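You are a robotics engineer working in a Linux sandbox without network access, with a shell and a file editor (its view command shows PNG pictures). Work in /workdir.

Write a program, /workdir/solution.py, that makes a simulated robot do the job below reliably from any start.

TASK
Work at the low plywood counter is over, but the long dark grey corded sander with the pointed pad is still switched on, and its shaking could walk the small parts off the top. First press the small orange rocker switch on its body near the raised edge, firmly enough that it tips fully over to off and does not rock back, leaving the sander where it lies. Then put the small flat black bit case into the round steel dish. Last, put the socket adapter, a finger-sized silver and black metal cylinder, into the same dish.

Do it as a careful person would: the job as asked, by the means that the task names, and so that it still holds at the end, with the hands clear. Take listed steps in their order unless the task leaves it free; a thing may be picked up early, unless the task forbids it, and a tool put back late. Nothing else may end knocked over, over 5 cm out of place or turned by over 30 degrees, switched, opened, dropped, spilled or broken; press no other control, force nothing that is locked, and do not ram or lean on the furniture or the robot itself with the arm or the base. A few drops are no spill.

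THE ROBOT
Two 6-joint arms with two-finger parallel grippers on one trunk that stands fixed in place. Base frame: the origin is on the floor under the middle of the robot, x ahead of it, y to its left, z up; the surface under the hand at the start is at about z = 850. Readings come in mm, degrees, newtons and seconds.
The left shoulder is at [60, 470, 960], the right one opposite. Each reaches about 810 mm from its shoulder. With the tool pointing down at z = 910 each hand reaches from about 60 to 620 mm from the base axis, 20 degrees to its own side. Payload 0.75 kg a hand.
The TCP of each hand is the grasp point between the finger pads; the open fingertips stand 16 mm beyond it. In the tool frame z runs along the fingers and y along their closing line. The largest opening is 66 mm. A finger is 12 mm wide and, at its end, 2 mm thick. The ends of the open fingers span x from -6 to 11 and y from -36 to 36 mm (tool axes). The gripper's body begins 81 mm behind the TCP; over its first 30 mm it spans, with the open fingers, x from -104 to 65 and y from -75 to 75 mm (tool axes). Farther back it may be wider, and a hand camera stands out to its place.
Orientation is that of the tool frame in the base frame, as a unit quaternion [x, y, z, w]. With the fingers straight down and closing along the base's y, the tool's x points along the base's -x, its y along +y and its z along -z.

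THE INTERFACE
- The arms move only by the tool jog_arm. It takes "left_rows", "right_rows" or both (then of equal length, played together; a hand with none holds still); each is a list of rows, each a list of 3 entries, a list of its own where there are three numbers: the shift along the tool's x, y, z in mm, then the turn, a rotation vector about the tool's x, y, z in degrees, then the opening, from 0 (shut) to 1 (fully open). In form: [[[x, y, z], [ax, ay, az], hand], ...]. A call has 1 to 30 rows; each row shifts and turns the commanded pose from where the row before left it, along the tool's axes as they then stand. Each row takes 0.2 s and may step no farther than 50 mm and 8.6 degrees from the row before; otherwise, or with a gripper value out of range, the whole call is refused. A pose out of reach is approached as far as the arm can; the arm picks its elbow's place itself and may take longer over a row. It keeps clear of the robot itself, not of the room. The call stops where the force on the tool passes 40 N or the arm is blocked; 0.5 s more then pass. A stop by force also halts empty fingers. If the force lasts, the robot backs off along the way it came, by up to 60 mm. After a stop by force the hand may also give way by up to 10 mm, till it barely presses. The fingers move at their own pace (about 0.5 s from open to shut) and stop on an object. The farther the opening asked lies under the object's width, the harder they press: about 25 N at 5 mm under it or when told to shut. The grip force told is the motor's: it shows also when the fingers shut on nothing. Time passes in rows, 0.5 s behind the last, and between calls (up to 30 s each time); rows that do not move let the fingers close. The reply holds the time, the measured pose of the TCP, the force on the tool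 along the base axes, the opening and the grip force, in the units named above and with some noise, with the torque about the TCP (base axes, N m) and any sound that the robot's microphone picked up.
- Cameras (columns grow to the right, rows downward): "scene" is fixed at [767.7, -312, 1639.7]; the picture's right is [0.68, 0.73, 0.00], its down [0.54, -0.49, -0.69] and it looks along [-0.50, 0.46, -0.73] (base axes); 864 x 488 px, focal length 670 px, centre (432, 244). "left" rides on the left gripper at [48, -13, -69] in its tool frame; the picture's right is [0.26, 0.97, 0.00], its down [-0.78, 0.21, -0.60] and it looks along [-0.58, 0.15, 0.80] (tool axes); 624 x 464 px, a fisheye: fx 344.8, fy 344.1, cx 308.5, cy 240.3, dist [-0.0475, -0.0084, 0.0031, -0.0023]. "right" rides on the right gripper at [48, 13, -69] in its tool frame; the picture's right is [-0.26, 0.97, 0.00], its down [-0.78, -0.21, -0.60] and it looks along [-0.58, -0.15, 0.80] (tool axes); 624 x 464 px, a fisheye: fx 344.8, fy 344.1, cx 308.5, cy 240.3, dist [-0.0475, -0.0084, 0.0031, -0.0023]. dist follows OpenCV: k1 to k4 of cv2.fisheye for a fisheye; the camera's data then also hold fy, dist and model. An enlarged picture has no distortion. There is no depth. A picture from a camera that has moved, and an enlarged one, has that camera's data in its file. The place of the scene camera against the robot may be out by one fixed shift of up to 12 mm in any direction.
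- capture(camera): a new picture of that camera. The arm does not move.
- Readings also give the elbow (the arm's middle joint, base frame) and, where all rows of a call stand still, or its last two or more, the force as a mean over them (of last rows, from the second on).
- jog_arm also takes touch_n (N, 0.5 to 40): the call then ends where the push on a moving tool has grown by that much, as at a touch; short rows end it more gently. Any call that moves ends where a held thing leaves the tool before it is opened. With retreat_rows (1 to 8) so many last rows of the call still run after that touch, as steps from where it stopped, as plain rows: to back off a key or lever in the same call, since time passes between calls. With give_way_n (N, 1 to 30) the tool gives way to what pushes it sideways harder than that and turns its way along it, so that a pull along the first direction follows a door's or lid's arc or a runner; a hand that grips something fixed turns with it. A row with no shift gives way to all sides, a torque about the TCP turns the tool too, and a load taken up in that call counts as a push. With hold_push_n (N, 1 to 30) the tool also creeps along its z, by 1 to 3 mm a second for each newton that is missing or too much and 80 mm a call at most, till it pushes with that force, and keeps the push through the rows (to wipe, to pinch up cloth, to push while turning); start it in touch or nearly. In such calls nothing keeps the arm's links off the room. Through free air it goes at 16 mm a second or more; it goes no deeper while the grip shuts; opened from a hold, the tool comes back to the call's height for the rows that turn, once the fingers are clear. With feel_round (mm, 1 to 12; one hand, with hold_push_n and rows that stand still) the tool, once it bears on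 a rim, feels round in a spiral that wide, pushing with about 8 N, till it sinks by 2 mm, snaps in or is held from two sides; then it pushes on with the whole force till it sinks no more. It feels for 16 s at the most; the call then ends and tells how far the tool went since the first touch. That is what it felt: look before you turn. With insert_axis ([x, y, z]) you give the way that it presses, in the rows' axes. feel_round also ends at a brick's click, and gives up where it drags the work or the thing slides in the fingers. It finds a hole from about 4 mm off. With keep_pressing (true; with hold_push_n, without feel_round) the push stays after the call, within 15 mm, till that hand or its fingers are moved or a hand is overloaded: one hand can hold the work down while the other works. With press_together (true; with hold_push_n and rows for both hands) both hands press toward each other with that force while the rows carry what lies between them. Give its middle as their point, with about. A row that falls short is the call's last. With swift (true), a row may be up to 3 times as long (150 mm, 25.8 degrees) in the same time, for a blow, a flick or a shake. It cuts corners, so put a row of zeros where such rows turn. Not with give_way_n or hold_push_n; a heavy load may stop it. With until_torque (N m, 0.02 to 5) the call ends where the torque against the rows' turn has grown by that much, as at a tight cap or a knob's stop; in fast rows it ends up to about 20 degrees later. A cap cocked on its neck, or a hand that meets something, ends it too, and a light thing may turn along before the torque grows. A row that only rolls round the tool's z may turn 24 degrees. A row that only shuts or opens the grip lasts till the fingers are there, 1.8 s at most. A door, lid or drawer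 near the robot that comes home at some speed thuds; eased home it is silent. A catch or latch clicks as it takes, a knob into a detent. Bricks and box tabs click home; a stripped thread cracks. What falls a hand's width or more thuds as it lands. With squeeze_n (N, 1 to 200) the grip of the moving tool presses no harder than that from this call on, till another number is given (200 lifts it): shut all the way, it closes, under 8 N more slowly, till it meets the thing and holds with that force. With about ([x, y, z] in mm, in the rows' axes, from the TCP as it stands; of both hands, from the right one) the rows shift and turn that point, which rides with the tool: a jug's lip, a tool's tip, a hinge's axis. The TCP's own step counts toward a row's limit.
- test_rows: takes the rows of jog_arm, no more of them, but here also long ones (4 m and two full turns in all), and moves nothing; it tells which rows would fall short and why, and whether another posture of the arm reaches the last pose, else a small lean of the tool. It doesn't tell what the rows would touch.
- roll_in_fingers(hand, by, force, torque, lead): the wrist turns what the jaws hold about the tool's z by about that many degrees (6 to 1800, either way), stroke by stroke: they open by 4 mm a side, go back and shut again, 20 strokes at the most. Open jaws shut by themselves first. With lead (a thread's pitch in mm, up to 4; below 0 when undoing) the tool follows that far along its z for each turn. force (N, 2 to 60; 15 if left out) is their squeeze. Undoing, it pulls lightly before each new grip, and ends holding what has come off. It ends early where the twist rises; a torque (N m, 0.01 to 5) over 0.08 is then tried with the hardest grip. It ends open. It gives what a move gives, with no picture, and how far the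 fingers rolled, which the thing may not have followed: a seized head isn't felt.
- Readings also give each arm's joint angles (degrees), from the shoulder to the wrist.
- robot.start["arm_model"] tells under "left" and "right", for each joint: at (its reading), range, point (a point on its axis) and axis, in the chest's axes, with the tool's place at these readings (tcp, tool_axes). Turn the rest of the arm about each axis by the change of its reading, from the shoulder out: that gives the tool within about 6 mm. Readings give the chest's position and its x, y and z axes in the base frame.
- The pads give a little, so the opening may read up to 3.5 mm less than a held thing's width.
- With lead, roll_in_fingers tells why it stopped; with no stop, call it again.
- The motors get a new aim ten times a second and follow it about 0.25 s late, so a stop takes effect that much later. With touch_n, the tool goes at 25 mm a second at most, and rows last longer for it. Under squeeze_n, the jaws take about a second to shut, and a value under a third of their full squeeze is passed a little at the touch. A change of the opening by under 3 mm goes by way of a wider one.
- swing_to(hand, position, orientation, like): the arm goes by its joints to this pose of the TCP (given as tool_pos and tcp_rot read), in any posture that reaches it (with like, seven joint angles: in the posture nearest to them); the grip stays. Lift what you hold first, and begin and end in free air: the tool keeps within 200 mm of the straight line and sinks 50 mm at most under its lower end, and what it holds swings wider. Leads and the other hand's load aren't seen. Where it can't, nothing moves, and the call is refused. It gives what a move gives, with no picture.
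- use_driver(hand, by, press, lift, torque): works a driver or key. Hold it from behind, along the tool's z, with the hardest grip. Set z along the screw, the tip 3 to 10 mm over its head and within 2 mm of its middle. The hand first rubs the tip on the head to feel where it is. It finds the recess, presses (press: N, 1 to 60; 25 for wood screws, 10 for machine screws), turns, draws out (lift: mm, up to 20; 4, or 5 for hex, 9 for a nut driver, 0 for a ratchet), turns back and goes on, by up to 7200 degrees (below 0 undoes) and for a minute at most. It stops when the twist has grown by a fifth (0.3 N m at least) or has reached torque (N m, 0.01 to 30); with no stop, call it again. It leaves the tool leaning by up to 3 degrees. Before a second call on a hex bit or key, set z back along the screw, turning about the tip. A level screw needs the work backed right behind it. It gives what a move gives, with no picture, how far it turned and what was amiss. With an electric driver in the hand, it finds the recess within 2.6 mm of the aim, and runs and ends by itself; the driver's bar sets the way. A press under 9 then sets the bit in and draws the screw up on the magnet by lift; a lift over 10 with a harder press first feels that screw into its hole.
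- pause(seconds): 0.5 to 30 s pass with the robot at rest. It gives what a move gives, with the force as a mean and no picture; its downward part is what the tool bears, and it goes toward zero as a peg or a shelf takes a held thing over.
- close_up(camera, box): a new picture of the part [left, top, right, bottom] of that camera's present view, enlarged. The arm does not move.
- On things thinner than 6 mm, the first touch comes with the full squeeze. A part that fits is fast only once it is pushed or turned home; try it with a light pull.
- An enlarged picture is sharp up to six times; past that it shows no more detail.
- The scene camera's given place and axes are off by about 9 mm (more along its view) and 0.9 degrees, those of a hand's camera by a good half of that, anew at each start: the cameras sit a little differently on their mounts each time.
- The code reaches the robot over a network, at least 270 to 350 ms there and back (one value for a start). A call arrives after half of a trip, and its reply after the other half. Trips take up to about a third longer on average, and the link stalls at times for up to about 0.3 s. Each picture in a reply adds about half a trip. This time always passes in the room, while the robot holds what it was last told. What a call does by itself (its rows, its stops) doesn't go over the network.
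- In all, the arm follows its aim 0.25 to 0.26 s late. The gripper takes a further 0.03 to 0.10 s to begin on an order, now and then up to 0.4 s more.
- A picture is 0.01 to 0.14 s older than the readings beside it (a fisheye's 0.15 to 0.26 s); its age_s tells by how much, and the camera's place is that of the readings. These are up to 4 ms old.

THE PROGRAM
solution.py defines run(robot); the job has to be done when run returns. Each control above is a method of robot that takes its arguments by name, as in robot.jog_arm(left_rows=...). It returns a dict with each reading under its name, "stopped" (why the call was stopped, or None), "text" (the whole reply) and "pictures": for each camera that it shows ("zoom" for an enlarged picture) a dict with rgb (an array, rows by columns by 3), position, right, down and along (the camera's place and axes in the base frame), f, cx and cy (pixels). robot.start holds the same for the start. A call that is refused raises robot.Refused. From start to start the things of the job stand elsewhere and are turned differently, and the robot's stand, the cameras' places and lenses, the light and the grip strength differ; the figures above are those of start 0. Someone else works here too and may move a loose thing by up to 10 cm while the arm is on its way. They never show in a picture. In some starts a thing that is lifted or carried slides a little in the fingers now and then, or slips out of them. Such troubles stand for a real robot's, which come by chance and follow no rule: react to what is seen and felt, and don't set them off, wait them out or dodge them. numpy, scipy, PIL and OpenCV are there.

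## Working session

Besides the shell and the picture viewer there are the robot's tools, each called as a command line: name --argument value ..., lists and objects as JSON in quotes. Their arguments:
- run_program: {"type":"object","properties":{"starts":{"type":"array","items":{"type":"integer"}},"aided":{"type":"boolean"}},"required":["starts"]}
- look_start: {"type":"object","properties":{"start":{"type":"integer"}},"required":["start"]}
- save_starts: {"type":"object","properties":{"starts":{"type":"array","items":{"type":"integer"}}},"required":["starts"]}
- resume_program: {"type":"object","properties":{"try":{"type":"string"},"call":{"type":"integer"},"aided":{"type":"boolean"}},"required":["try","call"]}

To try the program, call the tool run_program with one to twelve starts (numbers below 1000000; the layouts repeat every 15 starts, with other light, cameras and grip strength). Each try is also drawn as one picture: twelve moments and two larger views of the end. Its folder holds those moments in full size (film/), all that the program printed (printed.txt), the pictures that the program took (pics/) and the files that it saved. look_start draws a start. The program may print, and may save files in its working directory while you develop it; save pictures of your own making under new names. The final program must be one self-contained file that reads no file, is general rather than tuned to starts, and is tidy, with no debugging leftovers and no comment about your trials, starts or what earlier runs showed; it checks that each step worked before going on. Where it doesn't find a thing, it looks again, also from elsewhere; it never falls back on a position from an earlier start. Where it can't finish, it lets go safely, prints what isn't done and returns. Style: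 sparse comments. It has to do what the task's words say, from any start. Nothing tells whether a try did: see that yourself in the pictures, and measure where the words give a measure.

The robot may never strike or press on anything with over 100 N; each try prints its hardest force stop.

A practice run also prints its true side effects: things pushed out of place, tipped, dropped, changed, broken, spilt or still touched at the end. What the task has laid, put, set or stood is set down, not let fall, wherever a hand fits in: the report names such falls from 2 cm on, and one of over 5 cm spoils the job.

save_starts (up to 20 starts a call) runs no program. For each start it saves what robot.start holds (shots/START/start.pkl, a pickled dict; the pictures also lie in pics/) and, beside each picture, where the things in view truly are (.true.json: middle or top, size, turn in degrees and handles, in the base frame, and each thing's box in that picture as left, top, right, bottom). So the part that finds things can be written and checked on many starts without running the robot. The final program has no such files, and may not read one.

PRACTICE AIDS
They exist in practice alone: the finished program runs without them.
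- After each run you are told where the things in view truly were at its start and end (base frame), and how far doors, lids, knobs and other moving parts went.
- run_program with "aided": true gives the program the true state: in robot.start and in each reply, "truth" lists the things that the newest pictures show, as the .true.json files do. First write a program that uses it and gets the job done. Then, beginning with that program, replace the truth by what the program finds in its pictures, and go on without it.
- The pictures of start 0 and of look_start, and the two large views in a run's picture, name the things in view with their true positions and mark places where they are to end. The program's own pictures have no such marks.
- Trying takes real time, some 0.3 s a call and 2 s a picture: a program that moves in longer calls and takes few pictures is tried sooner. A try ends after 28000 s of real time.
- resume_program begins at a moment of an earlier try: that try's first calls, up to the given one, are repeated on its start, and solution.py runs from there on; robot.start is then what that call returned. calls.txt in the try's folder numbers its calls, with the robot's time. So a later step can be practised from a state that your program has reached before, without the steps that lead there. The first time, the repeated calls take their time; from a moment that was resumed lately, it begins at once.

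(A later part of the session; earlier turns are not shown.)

View /tmp/m.png

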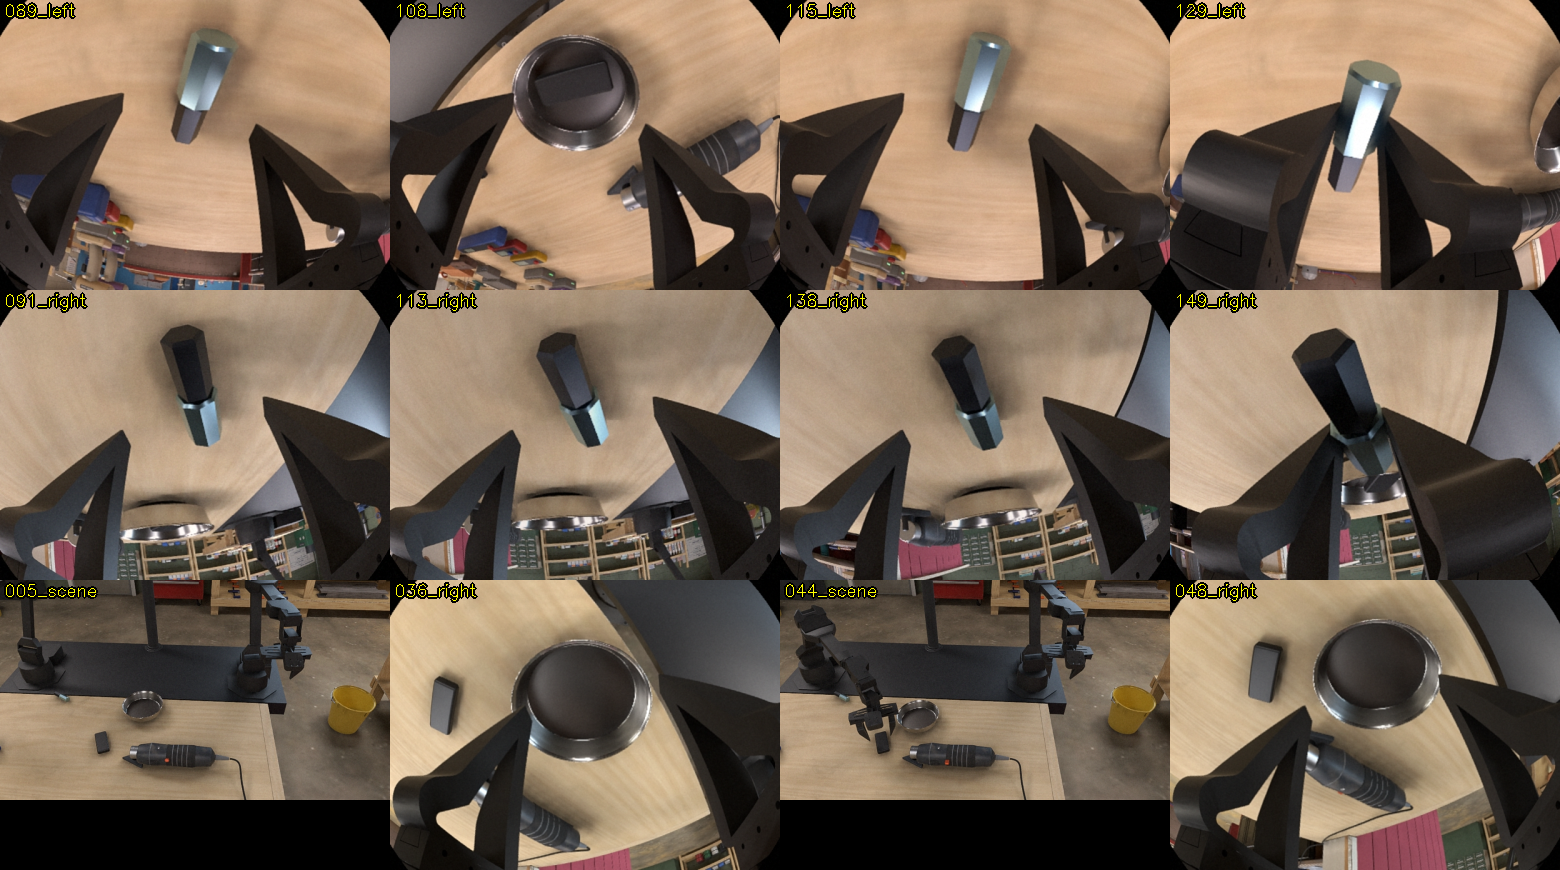

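run_program --starts '[141,142,143,144,150,151,152,153,156,157,158,159]'

```text
start 141: the program ran to its end; ended at 172 s after 109 calls; force stops 0; side effects: none; picture: runs/023_start141/film.png
truly, at the start (base frame, mm): detail sander switch middle [530.0, 270.0, 899.0], turned to 30.0 degrees (shut 0.0, open 30.0); bit case middle [452.0, 36.0, 858.0], turned 127.0 degrees; steel parts dish middle [300.0, 329.0, 871.0], turned 121.0 degrees; socket adapter middle [268.0, 115.0, 861.0], turned -15.0 degrees; pine cleat first screw middle [520.0, -625.0, 900.0], slid to 0.0 (shut 0.0, open 20.0); detail sander middle [500.0, 265.0, 883.0], turned -90.0 degrees; digital level middle [495.0, -269.0, 875.0], turned -90.0 degrees; pine cleat second screw middle [520.0, -695.0, 900.0], slid to 0.0 (shut 0.0, open 20.0); pine cleat middle [520.0, -660.0, 869.0], turned -90.0 degrees; digital level power button middle [495.0, -192.0, 906.0], slid to -0.0 (shut 0.0, open 4.0)
truly, at the end (base frame, mm): detail sander switch middle [533.0, 270.0, 894.0], turned to -0.0 degrees (shut 0.0, open 30.0); bit case middle [285.0, 326.0, 872.0], turned 99.0 degrees; steel parts dish middle [300.0, 329.0, 871.0], turned 121.0 degrees; socket adapter middle [334.0, 336.0, 874.0], turned -80.0 degrees; pine cleat first screw middle [520.0, -625.0, 900.0], slid to 0.0 (shut 0.0, open 20.0); pine cleat middle [520.0, -660.0, 869.0], turned -90.0 degrees; pine cleat second screw middle [520.0, -695.0, 900.0], slid to 0.0 (shut 0.0, open 20.0); detail sander middle [500.0, 265.0, 883.0], turned -90.0 degrees; digital level middle [495.0, -269.0, 875.0], turned -90.0 degrees; old batten middle [610.0, -660.0, 869.0], turned -90.0 degrees; digital level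 power button middle [495.0, -192.0, 906.0], slid to -0.0 (shut 0.0, open 4.0); laser measure middle [570.0, -219.0, 864.0], turned -90.0 degrees; laser measure measure button middle [570.0, -205.0, 884.0], slid to -0.0 (shut 0.0, open 4.0)
truly, parts that move: detail sander switch turns from 0 (shut) to 30 (open) degrees: 30 at the start, -0 to 30 on the way, -0 at the end; pine cleat first screw slides from 0 (shut) to 20 (open) mm: 0 at the start, 0 to 0 on the way, 0 at the end; pine cleat second screw slides from 0 (shut) to 20 (open) mm: 0 at the start, 0 to 0 on the way, 0 at the end; digital level power button slides from 0 (shut) to 4 (open) mm: -0 at the start, -0 to -0 on the way, -0 at the end; laser measure measure button slides from 0 (shut) to 4 (open) mm: -0 at the start, -0 to -0 on the way, -0 at the end; laser measure power button slides from 0 (shut) to 4 (open) mm: -0 at the start, -0 to -0 on the way, -0 at the end; moisture meter power button slides from 0 (shut) to 4 (open) mm: -0 at the start, -0 to -0 on the way, -0 at the end
Setback: the bit case has moved
Done.

start 142: the program ran to its end; ended at 252 s after 140 calls; force stops 0; side effects: none; picture: runs/023_start142/film.png
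truly, at the start (base frame, mm): detail sander switch middle [580.0, 220.0, 899.0], turned to 30.0 degrees (shut 0.0, open 30.0); bit case middle [528.0, -136.0, 858.0], turned 175.0 degrees; steel parts dish middle [356.0, 193.0, 871.0], turned -27.0 degrees; socket adapter middle [277.0, -40.0, 861.0], turned -149.0 degrees; detail sander middle [550.0, 215.0, 883.0], turned -90.0 degrees; digital level power button middle [592.0, -323.0, 906.0], slid to -0.0 (shut 0.0, open 4.0)
truly, at the end (base frame, mm): detail sander switch middle [583.0, 220.0, 894.0], turned to -0.0 degrees (shut 0.0, open 30.0); bit case middle [343.0, 199.0, 872.0], turned -115.0 degrees; steel parts dish middle [356.0, 193.0, 871.0], turned -27.0 degrees; socket adapter middle [388.0, 174.0, 874.0], turned 66.0 degrees; pine cleat first screw middle [570.0, -675.0, 900.0], slid to 0.0 (shut 0.0, open 20.0); digital level middle [592.0, -400.0, 875.0], turned -90.0 degrees; pine cleat middle [570.0, -710.0, 869.0], turned -90.0 degrees; digital level power button middle [592.0, -323.0, 906.0], slid to -0.0 (shut 0.0, open 4.0); detail sander middle [550.0, 215.0, 883.0], turned -90.0 degrees
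truly, parts that move: detail sander switch turns from 0 (shut) to 30 (open) degrees: 30 at the start, -0 to 30 on the way, -0 at the end; digital level power button slides from 0 (shut) to 4 (open) mm: -0 at the start, -0 to -0 on the way, -0 at the end; laser measure power button slides from 0 (shut) to 4 (open) mm: -0 at the start, -0 to -0 on the way, -0 at the end; moisture meter power button slides from 0 (shut) to 4 (open) mm: -0 at the start, -0 to -0 on the way, -0 at the end; screw gun direction switch slides from -4 (shut) to 4 (open) mm: 0 at the start, 0 to 0 on the way, 0 at the end; screw gun trigger slides from 0 (shut) to 7 (open) mm: -0 at the start, -0 to -0 on the way, -0 at the end; pine cleat first screw slides from 0 (shut) to 20 (open) mm: 0 at the start, 0 to 0 on the way, 0 at the end; pine cleat second screw slides from 0 (shut) to 20 (open) mm: 0 at the start, 0 to 0 on the way, 0 at the end
Setback: the bit case has moved
Done.

start 143: the program ran to its end; ended at 182 s after 106 calls; force stops 0; side effects: none; picture: runs/023_start143/film.png
truly, at the start (base frame, mm): detail sander switch middle [530.0, 170.0, 899.0], turned to 30.0 degrees (shut 0.0, open 30.0); bit case middle [526.0, -60.0, 858.0], turned -95.0 degrees; steel parts dish middle [306.0, 57.0, 871.0], turned 63.0 degrees; socket adapter middle [346.0, -235.0, 861.0], turned -24.0 degrees; digital level power button middle [550.0, -373.0, 906.0], slid to -0.0 (shut 0.0, open 4.0); detail sander middle [500.0, 165.0, 883.0], turned -90.0 degrees
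truly, at the end (base frame, mm): detail sander switch middle [533.0, 170.0, 894.0], turned to 0.1 degrees (shut 0.0, open 30.0); bit case middle [290.0, 64.0, 872.0], turned -113.0 degrees; steel parts dish middle [306.0, 57.0, 871.0], turned 63.0 degrees; socket adapter middle [333.0, 46.0, 874.0], turned 66.0 degrees; digital level middle [550.0, -450.0, 875.0], turned -90.0 degrees; pine cleat middle [520.0, -760.0, 869.0], turned -90.0 degrees; laser measure measure button middle [625.0, -386.0, 884.0], slid to -0.0 (shut 0.0, open 4.0); laser measure middle [625.0, -400.0, 864.0], turned -90.0 degrees; laser measure power button middle [625.0, -362.0, 884.0], slid to -0.0 (shut 0.0, open 4.0); old batten middle [610.0, -760.0, 869.0], turned -90.0 degrees; detail sander middle [500.0, 165.0, 883.0], turned -90.0 degrees
truly, parts that move: detail sander switch turns from 0 (shut) to 30 (open) degrees: 30 at the start, 0.1 to 30 on the way, 0.1 at the end; digital level power button slides from 0 (shut) to 4 (open) mm: -0 at the start, -0 to -0 on the way, -0 at the end; laser measure measure button slides from 0 (shut) to 4 (open) mm: -0 at the start, -0 to -0 on the way, -0 at the end; laser measure power button slides from 0 (shut) to 4 (open) mm: -0 at the start, -0 to -0 on the way, -0 at the end; moisture meter power button slides from 0 (shut) to 4 (open) mm: -0 at the start, -0 to -0 on the way, -0 at the end
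Setback: the bit case has moved
Done.

start 144: the program ran to its end; ended at 170 s after 105 calls; force stops 0; side effects: none; picture: runs/023_start144/film.png
truly, at the start (base frame, mm): detail sander switch middle [531.0, 220.0, 899.0], turned to 30.0 degrees (shut 0.0, open 30.0); bit case middle [503.0, -132.0, 858.0], turned 26.0 degrees; steel parts dish middle [348.0, 75.0, 871.0], turned 78.0 degrees; socket adapter middle [304.0, -228.0, 861.0], turned -97.0 degrees; detail sander middle [500.0, 215.0, 883.0], turned -90.0 degrees; digital level power button middle [495.0, -401.0, 906.0], slid to -0.0 (shut 0.0, open 4.0)
truly, at the end (base frame, mm): detail sander switch middle [533.0, 220.0, 894.0], turned to 0.1 degrees (shut 0.0, open 30.0); bit case middle [332.0, 83.0, 872.0], turned 61.0 degrees; steel parts dish middle [348.0, 75.0, 871.0], turned 78.0 degrees; socket adapter middle [379.0, 58.0, 874.0], turned -121.0 degrees; digital level middle [495.0, -478.0, 875.0], turned -90.0 degrees; digital level power button middle [495.0, -401.0, 906.0], slid to -0.0 (shut 0.0, open 4.0); pine cleat first screw middle [520.0, -675.0, 900.0], slid to 0.0 (shut 0.0, open 20.0); laser measure measure button middle [570.0, -414.0, 884.0], slid to -0.0 (shut 0.0, open 4.0); laser measure middle [570.0, -428.0, 864.0], turned -90.0 degrees; pine cleat middle [520.0, -710.0, 869.0], turned -90.0 degrees; detail sander middle [500.0, 215.0, 883.0], turned -90.0 degrees; moisture meter middle [650.0, -435.0, 863.0], turned -90.0 degrees; moisture meter power button middle [650.0, -387.0, 882.0], slid to -0.0 (shut 0.0, open 4.0); old batten middle [610.0, -710.0, 869.0], turned -90.0 degrees
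truly, parts that move: detail sander switch turns from 0 (shut) to 30 (open) degrees: 30 at the start, 0.1 to 30 on the way, 0.1 at the end; digital level power button slides from 0 (shut) to 4 (open) mm: -0 at the start, -0 to -0 on the way, -0 at the end; moisture meter power button slides from 0 (shut) to 4 (open) mm: -0 at the start, -0 to -0 on the way, -0 at the end; laser measure power button slides from 0 (shut) to 4 (open) mm: -0 at the start, -0 to -0 on the way, -0 at the end; laser measure measure button slides from 0 (shut) to 4 (open) mm: -0 at the start, -0 to -0 on the way, -0 at the end; screw gun trigger slides from 0 (shut) to 7 (open) mm: -0 at the start, -0 to -0 on the way, -0 at the end; screw gun chuck turns from 0 (shut) to 360 (open) degrees: 0 at the start, 0 to 0 on the way, 0 at the end; pine cleat first screw slides from 0 (shut) to 20 (open) mm: 0 at the start, 0 to 0 on the way, 0 at the end
Done.

start 150: the program ran to its end; ended at 164 s after 98 calls; force stops 0; side effects: none; picture: runs/023_start150/film.png
truly, at the start (base frame, mm): detail sander switch middle [530.0, 220.0, 899.0], turned to 30.0 degrees (shut 0.0, open 30.0); bit case middle [383.0, -48.0, 858.0], turned 164.0 degrees; steel parts dish middle [344.0, 142.0, 871.0], turned 107.0 degrees; socket adapter middle [214.0, -97.0, 861.0], turned -98.0 degrees; detail sander middle [500.0, 215.0, 883.0], turned -90.0 degrees; laser measure power button middle [570.0, -266.0, 884.0], slid to -0.0 (shut 0.0, open 4.0); laser measure measure button middle [570.0, -290.0, 884.0], slid to -0.0 (shut 0.0, open 4.0); digital level middle [495.0, -354.0, 875.0], turned -90.0 degrees; laser measure middle [570.0, -304.0, 864.0], turned -90.0 degrees
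truly, at the end (base frame, mm): detail sander switch middle [533.0, 220.0, 894.0], turned to 0.1 degrees (shut 0.0, open 30.0); bit case middle [329.0, 150.0, 872.0], turned 67.0 degrees; steel parts dish middle [344.0, 142.0, 871.0], turned 107.0 degrees; socket adapter middle [376.0, 133.0, 874.0], turned -110.0 degrees; pine cleat first screw middle [520.0, -675.0, 900.0], slid to 0.0 (shut 0.0, open 20.0); digital level middle [495.0, -354.0, 875.0], turned -90.0 degrees; digital level power button middle [495.0, -277.0, 906.0], slid to -0.0 (shut 0.0, open 4.0); pine cleat middle [520.0, -710.0, 869.0], turned -90.0 degrees; detail sander middle [500.0, 215.0, 883.0], turned -90.0 degrees; laser measure measure button middle [570.0, -290.0, 884.0], slid to -0.0 (shut 0.0, open 4.0); laser measure middle [570.0, -304.0, 864.0], turned -90.0 degrees; laser measure power button middle [570.0, -266.0, 884.0], slid to -0.0 (shut 0.0, open 4.0); old batten middle [610.0, -710.0, 869.0], turned -90.0 degrees
truly, parts that move: detail sander switch turns from 0 (shut) to 30 (open) degrees: 30 at the start, 0.1 to 30 on the way, 0.1 at the end; laser measure power button slides from 0 (shut) to 4 (open) mm: -0 at the start, -0 to -0 on the way, -0 at the end; laser measure measure button slides from 0 (shut) to 4 (open) mm: -0 at the start, -0 to -0 on the way, -0 at the end; digital level power button slides from 0 (shut) to 4 (open) mm: -0 at the start, -0 to -0 on the way, -0 at the end; moisture meter power button slides from 0 (shut) to 4 (open) mm: -0 at the start, -0 to -0 on the way, -0 at the end; pine cleat first screw slides from 0 (shut) to 20 (open) mm: 0 at the start, 0 to 0 on the way, 0 at the end
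Done.

start 151: the program ran to its end; ended at 233 s after 133 calls; force stops 0; side effects: none; picture: runs/023_start151/film.png
truly, at the start (base frame, mm): detail sander switch middle [530.0, 220.0, 899.0], turned to 30.0 degrees (shut 0.0, open 30.0); bit case middle [438.0, -104.0, 858.0], turned 165.0 degrees; steel parts dish middle [275.0, 150.0, 871.0], turned 172.0 degrees; socket adapter middle [285.0, -63.0, 861.0], turned -90.0 degrees; detail sander middle [500.0, 215.0, 883.0], turned -90.0 degrees; digital level power button middle [495.0, -275.0, 906.0], slid to -0.0 (shut 0.0, open 4.0); laser measure power button middle [570.0, -264.0, 884.0], slid to -0.0 (shut 0.0, open 4.0); laser measure measure button middle [570.0, -288.0, 884.0], slid to -0.0 (shut 0.0, open 4.0); digital level middle [495.0, -352.0, 875.0], turned -90.0 degrees
truly, at the end (base frame, mm): detail sander switch middle [533.0, 220.0, 894.0], turned to 0.1 degrees (shut 0.0, open 30.0); bit case middle [256.0, 157.0, 872.0], turned -105.0 degrees; steel parts dish middle [275.0, 150.0, 871.0], turned 172.0 degrees; socket adapter middle [306.0, 143.0, 874.0], turned -108.0 degrees; pine cleat first screw middle [520.0, -675.0, 900.0], slid to 0.0 (shut 0.0, open 20.0); digital level middle [495.0, -352.0, 875.0], turned -90.0 degrees; pine cleat middle [520.0, -710.0, 869.0], turned -90.0 degrees; pine cleat second screw middle [520.0, -745.0, 900.0], slid to 0.0 (shut 0.0, open 20.0); digital level power button middle [495.0, -275.0, 906.0], slid to -0.0 (shut 0.0, open 4.0); detail sander middle [500.0, 215.0, 883.0], turned -90.0 degrees; laser measure measure button middle [570.0, -288.0, 884.0], slid to -0.0 (shut 0.0, open 4.0); laser measure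 middle [570.0, -302.0, 864.0], turned -90.0 degrees; old batten middle [610.0, -710.0, 869.0], turned -90.0 degrees; laser measure power button middle [570.0, -264.0, 884.0], slid to -0.0 (shut 0.0, open 4.0)
truly, parts that move: detail sander switch turns from 0 (shut) to 30 (open) degrees: 30 at the start, 0.1 to 30 on the way, 0.1 at the end; digital level power button slides from 0 (shut) to 4 (open) mm: -0 at the start, -0 to -0 on the way, -0 at the end; laser measure power button slides from 0 (shut) to 4 (open) mm: -0 at the start, -0 to -0 on the way, -0 at the end; laser measure measure button slides from 0 (shut) to 4 (open) mm: -0 at the start, -0 to -0 on the way, -0 at the end; moisture meter power button slides from 0 (shut) to 4 (open) mm: -0 at the start, -0 to -0 on the way, -0 at the end; screw gun direction switch slides from -4 (shut) to 4 (open) mm: 0 at the start, 0 to 0 on the way, 0 at the end; screw gun trigger slides from 0 (shut) to 7 (open) mm: -0 at the start, -0 to -0 on the way, -0 at the end; pine cleat second screw slides from 0 (shut) to 20 (open) mm: 0 at the start, 0 to 0 on the way, 0 at the end
Done.

start 152: the program ran to its end; ended at 201 s after 123 calls; force stops 0; side effects: none; picture: runs/023_start152/film.png
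truly, at the start (base frame, mm): detail sander switch middle [531.0, 270.0, 899.0], turned to 30.0 degrees (shut 0.0, open 30.0); bit case middle [546.0, 58.0, 858.0], turned -180.0 degrees; steel parts dish middle [337.0, 171.0, 871.0], turned -40.0 degrees; socket adapter middle [406.0, -20.0, 861.0], turned -15.0 degrees; digital level power button middle [495.0, -234.0, 906.0], slid to -0.0 (shut 0.0, open 4.0); detail sander middle [500.0, 265.0, 883.0], turned -90.0 degrees; laser measure power button middle [570.0, -222.0, 884.0], slid to -0.0 (shut 0.0, open 4.0); digital level middle [495.0, -311.0, 875.0], turned -90.0 degrees; laser measure measure button middle [570.0, -246.0, 884.0], slid to -0.0 (shut 0.0, open 4.0); laser measure middle [570.0, -260.0, 864.0], turned -90.0 degrees
truly, at the end (base frame, mm): detail sander switch middle [533.0, 270.0, 894.0], turned to -0.0 degrees (shut 0.0, open 30.0); bit case middle [323.0, 178.0, 872.0], turned 66.0 degrees; steel parts dish middle [337.0, 171.0, 871.0], turned -40.0 degrees; socket adapter middle [366.0, 158.0, 874.0], turned -112.0 degrees; pine cleat first screw middle [520.0, -625.0, 900.0], slid to 0.0 (shut 0.0, open 20.0); pine cleat middle [520.0, -660.0, 869.0], turned -90.0 degrees; pine cleat second screw middle [520.0, -695.0, 900.0], slid to 0.0 (shut 0.0, open 20.0); digital level middle [495.0, -311.0, 875.0], turned -90.0 degrees; detail sander middle [500.0, 265.0, 883.0], turned -90.0 degrees; digital level power button middle [495.0, -234.0, 906.0], slid to -0.0 (shut 0.0, open 4.0); old batten middle [610.0, -660.0, 869.0], turned -90.0 degrees; laser measure middle [570.0, -260.0, 864.0], turned -90.0 degrees; laser measure measure button middle [570.0, -246.0, 884.0],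 slid to -0.0 (shut 0.0, open 4.0); laser measure power button middle [570.0, -222.0, 884.0], slid to -0.0 (shut 0.0, open 4.0)
truly, parts that move: detail sander switch turns from 0 (shut) to 30 (open) degrees: 30 at the start, -0 to 30 on the way, -0 at the end; digital level power button slides from 0 (shut) to 4 (open) mm: -0 at the start, -0 to -0 on the way, -0 at the end; laser measure power button slides from 0 (shut) to 4 (open) mm: -0 at the start, -0 to -0 on the way, -0 at the end; laser measure measure button slides from 0 (shut) to 4 (open) mm: -0 at the start, -0 to -0 on the way, -0 at the end; moisture meter power button slides from 0 (shut) to 4 (open) mm: -0 at the start, -0 to -0 on the way, -0 at the end; screw gun direction switch slides from -4 (shut) to 4 (open) mm: 0 at the start, 0 to 0 on the way, 0 at the end; pine cleat first screw slides from 0 (shut) to 20 (open) mm: 0 at the start, 0 to 0 on the way, 0 at the end; pine cleat second screw slides from 0 (shut) to 20 (open) mm: 0 at the start, 0 to 0 on the way, 0 at the end
Setback: the socket adapter is not in the fingers
Done.

start 153: the program ran to its end; ended at 175 s after 105 calls; force stops 0; side effects: none; picture: runs/023_start153/film.png
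truly, at the start (base frame, mm): detail sander switch middle [530.0, 270.0, 899.0], turned to 30.0 degrees (shut 0.0, open 30.0); bit case middle [432.0, -183.0, 858.0], turned -140.0 degrees; steel parts dish middle [334.0, 129.0, 871.0], turned 91.0 degrees; socket adapter middle [279.0, -204.0, 861.0], turned 24.0 degrees; digital level power button middle [495.0, -327.0, 906.0], slid to -0.0 (shut 0.0, open 4.0); laser measure power button middle [570.0, -316.0, 884.0], slid to -0.0 (shut 0.0, open 4.0); laser measure measure button middle [570.0, -340.0, 884.0], slid to -0.0 (shut 0.0, open 4.0); digital level middle [495.0, -404.0, 875.0], turned -90.0 degrees; laser measure middle [570.0, -354.0, 864.0], turned -90.0 degrees
truly, at the end (base frame, mm): detail sander switch middle [533.0, 270.0, 894.0], turned to 0.1 degrees (shut 0.0, open 30.0); bit case middle [321.0, 137.0, 872.0], turned -115.0 degrees; steel parts dish middle [334.0, 128.0, 871.0], turned 90.0 degrees; socket adapter middle [366.0, 114.0, 874.0], turned 67.0 degrees; digital level middle [495.0, -404.0, 875.0], turned -90.0 degrees; pine cleat first screw middle [520.0, -625.0, 900.0], slid to 0.0 (shut 0.0, open 20.0); digital level power button middle [495.0, -327.0, 906.0], slid to -0.0 (shut 0.0, open 4.0); pine cleat middle [520.0, -660.0, 869.0], turned -90.0 degrees; pine cleat second screw middle [520.0, -695.0, 900.0], slid to 0.0 (shut 0.0, open 20.0); laser measure measure button middle [570.0, -340.0, 884.0], slid to -0.0 (shut 0.0, open 4.0); detail sander middle [500.0, 265.0, 883.0], turned -90.0 degrees; laser measure middle [570.0, -354.0, 864.0], turned -90.0 degrees; laser measure power button middle [570.0, -316.0, 884.0], slid to -0.0 (shut 0.0, open 4.0); old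 batten middle [610.0, -660.0, 869.0], turned -90.0 degrees; moisture meter middle [650.0, -360.0, 863.0], turned -90.0 degrees
truly, parts that move: detail sander switch turns from 0 (shut) to 30 (open) degrees: 30 at the start, 0.1 to 30 on the way, 0.1 at the end; digital level power button slides from 0 (shut) to 4 (open) mm: -0 at the start, -0 to -0 on the way, -0 at the end; laser measure power button slides from 0 (shut) to 4 (open) mm: -0 at the start, -0 to -0 on the way, -0 at the end; laser measure measure button slides from 0 (shut) to 4 (open) mm: -0 at the start, -0 to -0 on the way, -0 at the end; moisture meter power button slides from 0 (shut) to 4 (open) mm: -0 at the start, -0 to -0 on the way, -0 at the end; screw gun chuck turns from 0 (shut) to 360 (open) degrees: 0 at the start, 0 to 0 on the way, 0 at the end; screw gun direction switch slides from -4 (shut) to 4 (open) mm: 0 at the start, 0 to 0 on the way, 0 at the end; screw gun trigger slides from 0 (shut) to 7 (open) mm: -0 at the start, -0 to -0 on the way, -0 at the end
Done.

start 156: the program ran to its end; ended at 150 s after 97 calls; force stops 0; side effects: none; picture: runs/023_start156/film.png
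truly, at the start (base frame, mm): detail sander switch middle [530.0, 270.0, 899.0], turned to 30.0 degrees (shut 0.0, open 30.0); bit case middle [452.0, 36.0, 858.0], turned 127.0 degrees; steel parts dish middle [300.0, 329.0, 871.0], turned 121.0 degrees; socket adapter middle [268.0, 115.0, 861.0], turned -15.0 degrees; detail sander middle [500.0, 265.0, 883.0], turned -90.0 degrees; digital level middle [495.0, -269.0, 875.0], turned -90.0 degrees; pine cleat middle [520.0, -660.0, 869.0], turned -90.0 degrees; digital level power button middle [495.0, -192.0, 906.0], slid to -0.0 (shut 0.0, open 4.0)
truly, at the end (base frame, mm): detail sander switch middle [533.0, 270.0, 894.0], turned to -0.0 degrees (shut 0.0, open 30.0); bit case middle [286.0, 335.0, 872.0], turned 69.0 degrees; steel parts dish middle [299.0, 330.0, 871.0], turned 121.0 degrees; socket adapter middle [333.0, 319.0, 874.0], turned -108.0 degrees; pine cleat first screw middle [520.0, -625.0, 900.0], slid to 0.0 (shut 0.0, open 20.0); pine cleat middle [520.0, -660.0, 869.0], turned -90.0 degrees; pine cleat second screw middle [520.0, -695.0, 900.0], slid to 0.0 (shut 0.0, open 20.0); detail sander middle [500.0, 265.0, 883.0], turned -90.0 degrees; digital level middle [495.0, -269.0, 875.0], turned -90.0 degrees; old batten middle [610.0, -660.0, 869.0], turned -90.0 degrees; digital level power button middle [495.0, -192.0, 906.0], slid to -0.0 (shut 0.0, open 4.0); laser measure middle [570.0, -219.0, 864.0], turned -90.0 degrees
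truly, parts that move: detail sander switch turns from 0 (shut) to 30 (open) degrees: 30 at the start, -0 to 30 on the way, -0 at the end; digital level power button slides from 0 (shut) to 4 (open) mm: -0 at the start, -0 to -0 on the way, -0 at the end; laser measure measure button slides from 0 (shut) to 4 (open) mm: -0 at the start, -0 to -0 on the way, -0 at the end; laser measure power button slides from 0 (shut) to 4 (open) mm: -0 at the start, -0 to -0 on the way, -0 at the end; moisture meter power button slides from 0 (shut) to 4 (open) mm: -0 at the start, -0 to -0 on the way, -0 at the end; pine cleat first screw slides from 0 (shut) to 20 (open) mm: 0 at the start, 0 to 0 on the way, 0 at the end; pine cleat second screw slides from 0 (shut) to 20 (open) mm: 0 at the start, 0 to 0 on the way, 0 at the end
Done.

start 157: the program ran to its end; ended at 254 s after 139 calls; force stops 0; side effects: none; picture: runs/023_start157/film.png
truly, at the start (base frame, mm): detail sander switch middle [581.0, 220.0, 899.0], turned to 30.0 degrees (shut 0.0, open 30.0); bit case middle [528.0, -136.0, 858.0], turned 175.0 degrees; steel parts dish middle [356.0, 193.0, 871.0], turned -27.0 degrees; socket adapter middle [277.0, -40.0, 861.0], turned -149.0 degrees; detail sander middle [550.0, 215.0, 883.0], turned -90.0 degrees
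truly, at the end (base frame, mm): detail sander switch middle [583.0, 220.0, 894.0], turned to -0.0 degrees (shut 0.0, open 30.0); bit case middle [342.0, 198.0, 872.0], turned -115.0 degrees; steel parts dish middle [356.0, 193.0, 871.0], turned -27.0 degrees; socket adapter middle [387.0, 177.0, 874.0], turned 63.0 degrees; pine cleat first screw middle [570.0, -675.0, 900.0], slid to 0.0 (shut 0.0, open 20.0); digital level middle [592.0, -400.0, 875.0], turned -90.0 degrees; pine cleat middle [570.0, -710.0, 869.0], turned -90.0 degrees; detail sander middle [550.0, 215.0, 883.0], turned -90.0 degrees
truly, parts that move: detail sander switch turns from 0 (shut) to 30 (open) degrees: 30 at the start, -0 to 30 on the way, -0 at the end; digital level power button slides from 0 (shut) to 4 (open) mm: -0 at the start, -0 to -0 on the way, -0 at the end; moisture meter power button slides from 0 (shut) to 4 (open) mm: -0 at the start, -0 to -0 on the way, -0 at the end; screw gun direction switch slides from -4 (shut) to 4 (open) mm: 0 at the start, 0 to 0 on the way, 0 at the end; screw gun trigger slides from 0 (shut) to 7 (open) mm: -0 at the start, -0 to -0 on the way, -0 at the end; pine cleat first screw slides from 0 (shut) to 20 (open) mm: 0 at the start, 0 to 0 on the way, 0 at the end; pine cleat second screw slides from 0 (shut) to 20 (open) mm: 0 at the start, 0 to 0 on the way, 0 at the end; laser measure power button slides from 0 (shut) to 4 (open) mm: -0 at the start, -0 to -0 on the way, -0 at the end
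Setback: the bit case has moved
Done.

start 158: the program ran to its end; ended at 169 s after 105 calls; force stops 0; side effects: none; picture: runs/023_start158/film.png
truly, at the start (base frame, mm): detail sander switch middle [530.0, 170.0, 899.0], turned to 30.0 degrees (shut 0.0, open 30.0); bit case middle [526.0, -60.0, 858.0], turned -95.0 degrees; steel parts dish middle [306.0, 57.0, 871.0], turned 63.0 degrees; socket adapter middle [346.0, -235.0, 861.0], turned -24.0 degrees; detail sander middle [500.0, 165.0, 883.0], turned -90.0 degrees
truly, at the end (base frame, mm): detail sander switch middle [533.0, 170.0, 894.0], turned to -0.0 degrees (shut 0.0, open 30.0); bit case middle [288.0, 62.0, 872.0], turned -114.0 degrees; steel parts dish middle [306.0, 56.0, 871.0], turned 63.0 degrees; socket adapter middle [328.0, 44.0, 874.0], turned 66.0 degrees; digital level middle [550.0, -450.0, 875.0], turned -90.0 degrees; pine cleat middle [520.0, -760.0, 869.0], turned -90.0 degrees; laser measure measure button middle [625.0, -386.0, 884.0], slid to -0.0 (shut 0.0, open 4.0); laser measure middle [625.0, -400.0, 864.0], turned -90.0 degrees; old batten middle [610.0, -760.0, 869.0], turned -90.0 degrees; detail sander middle [500.0, 165.0, 883.0], turned -90.0 degrees
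truly, parts that move: detail sander switch turns from 0 (shut) to 30 (open) degrees: 30 at the start, -0 to 30 on the way, -0 at the end; laser measure power button slides from 0 (shut) to 4 (open) mm: -0 at the start, -0 to -0 on the way, -0 at the end; digital level power button slides from 0 (shut) to 4 (open) mm: -0 at the start, -0 to -0 on the way, -0 at the end; laser measure measure button slides from 0 (shut) to 4 (open) mm: -0 at the start, -0 to -0 on the way, -0 at the end; moisture meter power button slides from 0 (shut) to 4 (open) mm: -0 at the start, -0 to -0 on the way, -0 at the end
Done.

start 159: the program ran to its end; ended at 168 s after 100 calls; force stops 0; side effects: none; picture: runs/023_start159/film.png
truly, at the start (base frame, mm): detail sander switch middle [531.0, 220.0, 899.0], turned to 30.0 degrees (shut 0.0, open 30.0); bit case middle [503.0, -132.0, 858.0], turned 26.0 degrees; steel parts dish middle [348.0, 75.0, 871.0], turned 78.0 degrees; socket adapter middle [304.0, -228.0, 861.0], turned -97.0 degrees; digital level power button middle [495.0, -401.0, 906.0], slid to -0.0 (shut 0.0, open 4.0); detail sander middle [500.0, 215.0, 883.0], turned -90.0 degrees
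truly, at the end (base frame, mm): detail sander switch middle [533.0, 220.0, 894.0], turned to 0.1 degrees (shut 0.0, open 30.0); bit case middle [334.0, 80.0, 872.0], turned 62.0 degrees; steel parts dish middle [348.0, 75.0, 871.0], turned 78.0 degrees; socket adapter middle [374.0, 65.0, 874.0], turned -118.0 degrees; digital level middle [495.0, -478.0, 875.0], turned -90.0 degrees; digital level power button middle [495.0, -401.0, 906.0], slid to -0.0 (shut 0.0, open 4.0); pine cleat first screw middle [520.0, -675.0, 900.0], slid to 0.0 (shut 0.0, open 20.0); laser measure measure button middle [570.0, -414.0, 884.0], slid to -0.0 (shut 0.0, open 4.0); laser measure middle [570.0, -428.0, 864.0], turned -90.0 degrees; laser measure power button middle [570.0, -390.0, 884.0], slid to -0.0 (shut 0.0, open 4.0); pine cleat middle [520.0, -710.0, 869.0], turned -90.0 degrees; detail sander middle [500.0, 215.0, 883.0], turned -90.0 degrees; moisture meter middle [650.0, -435.0, 863.0], turned -90.0 degrees; old batten middle [610.0, -710.0, 869.0], turned -90.0 degrees; moisture meter power button middle [650.0, -387.0, 882.0], slid to -0.0 (shut 0.0, open 4.0)
truly, parts that move: detail sander switch turns from 0 (shut) to 30 (open) degrees: 30 at the start, 0.1 to 30 on the way, 0.1 at the end; digital level power button slides from 0 (shut) to 4 (open) mm: -0 at the start, -0 to -0 on the way, -0 at the end; moisture meter power button slides from 0 (shut) to 4 (open) mm: -0 at the start, -0 to -0 on the way, -0 at the end; laser measure power button slides from 0 (shut) to 4 (open) mm: -0 at the start, -0 to -0 on the way, -0 at the end; laser measure measure button slides from 0 (shut) to 4 (open) mm: -0 at the start, -0 to -0 on the way, -0 at the end; screw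 gun direction switch slides from -4 (shut) to 4 (open) mm: 0 at the start, 0 to 0 on the way, 0 at the end; screw gun trigger slides from 0 (shut) to 7 (open) mm: -0 at the start, -0 to -0 on the way, -0 at the end; pine cleat first screw slides from 0 (shut) to 20 (open) mm: 0 at the start, 0 to 0 on the way, 0 at the end
Done.
```

View /workdir/runs/023_start157/film.png

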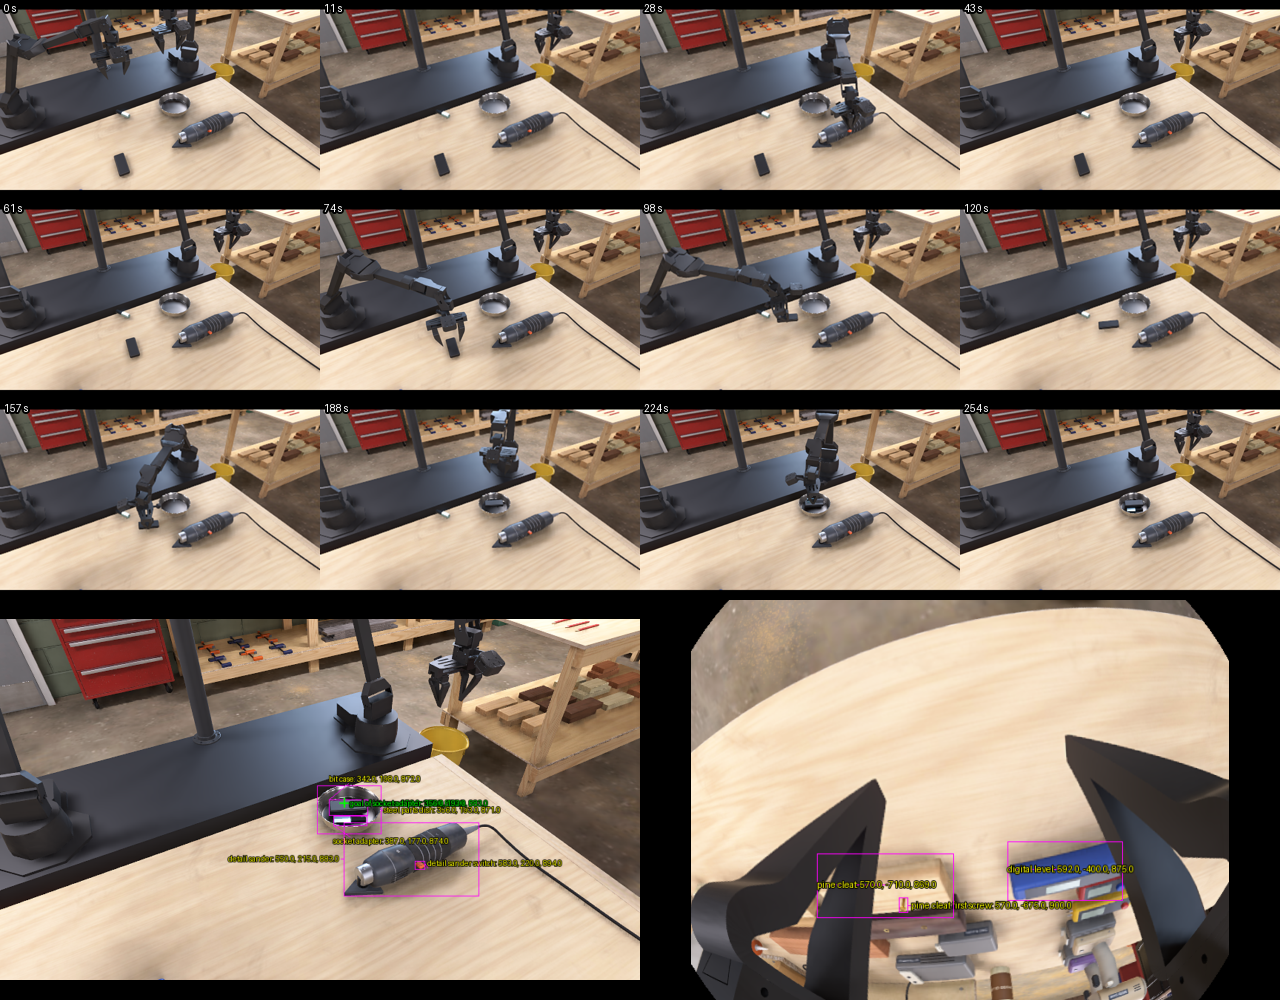

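```bash
cd /workdir; cmp solution.py runs/023_start159/solution.py && cmp solution.py dev/solution_022.py && echo same; grep -nE '^(import|from) |open\(|truth|note\(|print\(' solution.py; echo; grep -cE "left the tool|not in the fingers" runs/02[23]_*/printed.txt | grep -v ':0'; echo; grep -E "has moved|not where" runs/02[23]_*/printed.txt
```

```text
same
6:from dataclasses import dataclass
7:from functools import cached_property
8:from itertools import product
10:import cv2
11:import numpy as np
12:from numpy.linalg import norm
13:from scipy.ndimage import gaussian_filter1d
14:from scipy.spatial.transform import Rotation
1097:        print(f"The {thing.name} went into the dish, but can't be made out there.")
1134:                print(f"Setback: {setback}")
1136:                print(f"Giving up: {loss}")
1153:    print("Not done: " + "; ".join(undone) if undone else "Done.")

runs/022_start132/printed.txt:1
runs/022_start134/printed.txt:1
runs/022_start136/printed.txt:2
runs/022_start139/printed.txt:2
runs/022_start145/printed.txt:1
runs/023_start152/printed.txt:1

runs/022_start132/printed.txt:Setback: the socket adapter is not where it was seen
runs/022_start132/printed.txt:Setback: the socket adapter is not where it was seen
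runs/022_start137/printed.txt:Setback: the socket adapter has moved
runs/022_start140/printed.txt:Setback: the dish has moved
runs/023_start141/printed.txt:Setback: the bit case has moved
runs/023_start142/printed.txt:Setback: the bit case has moved
runs/023_start143/printed.txt:Setback: the bit case has moved
runs/023_start157/printed.txt:Setback: the bit case has moved
```

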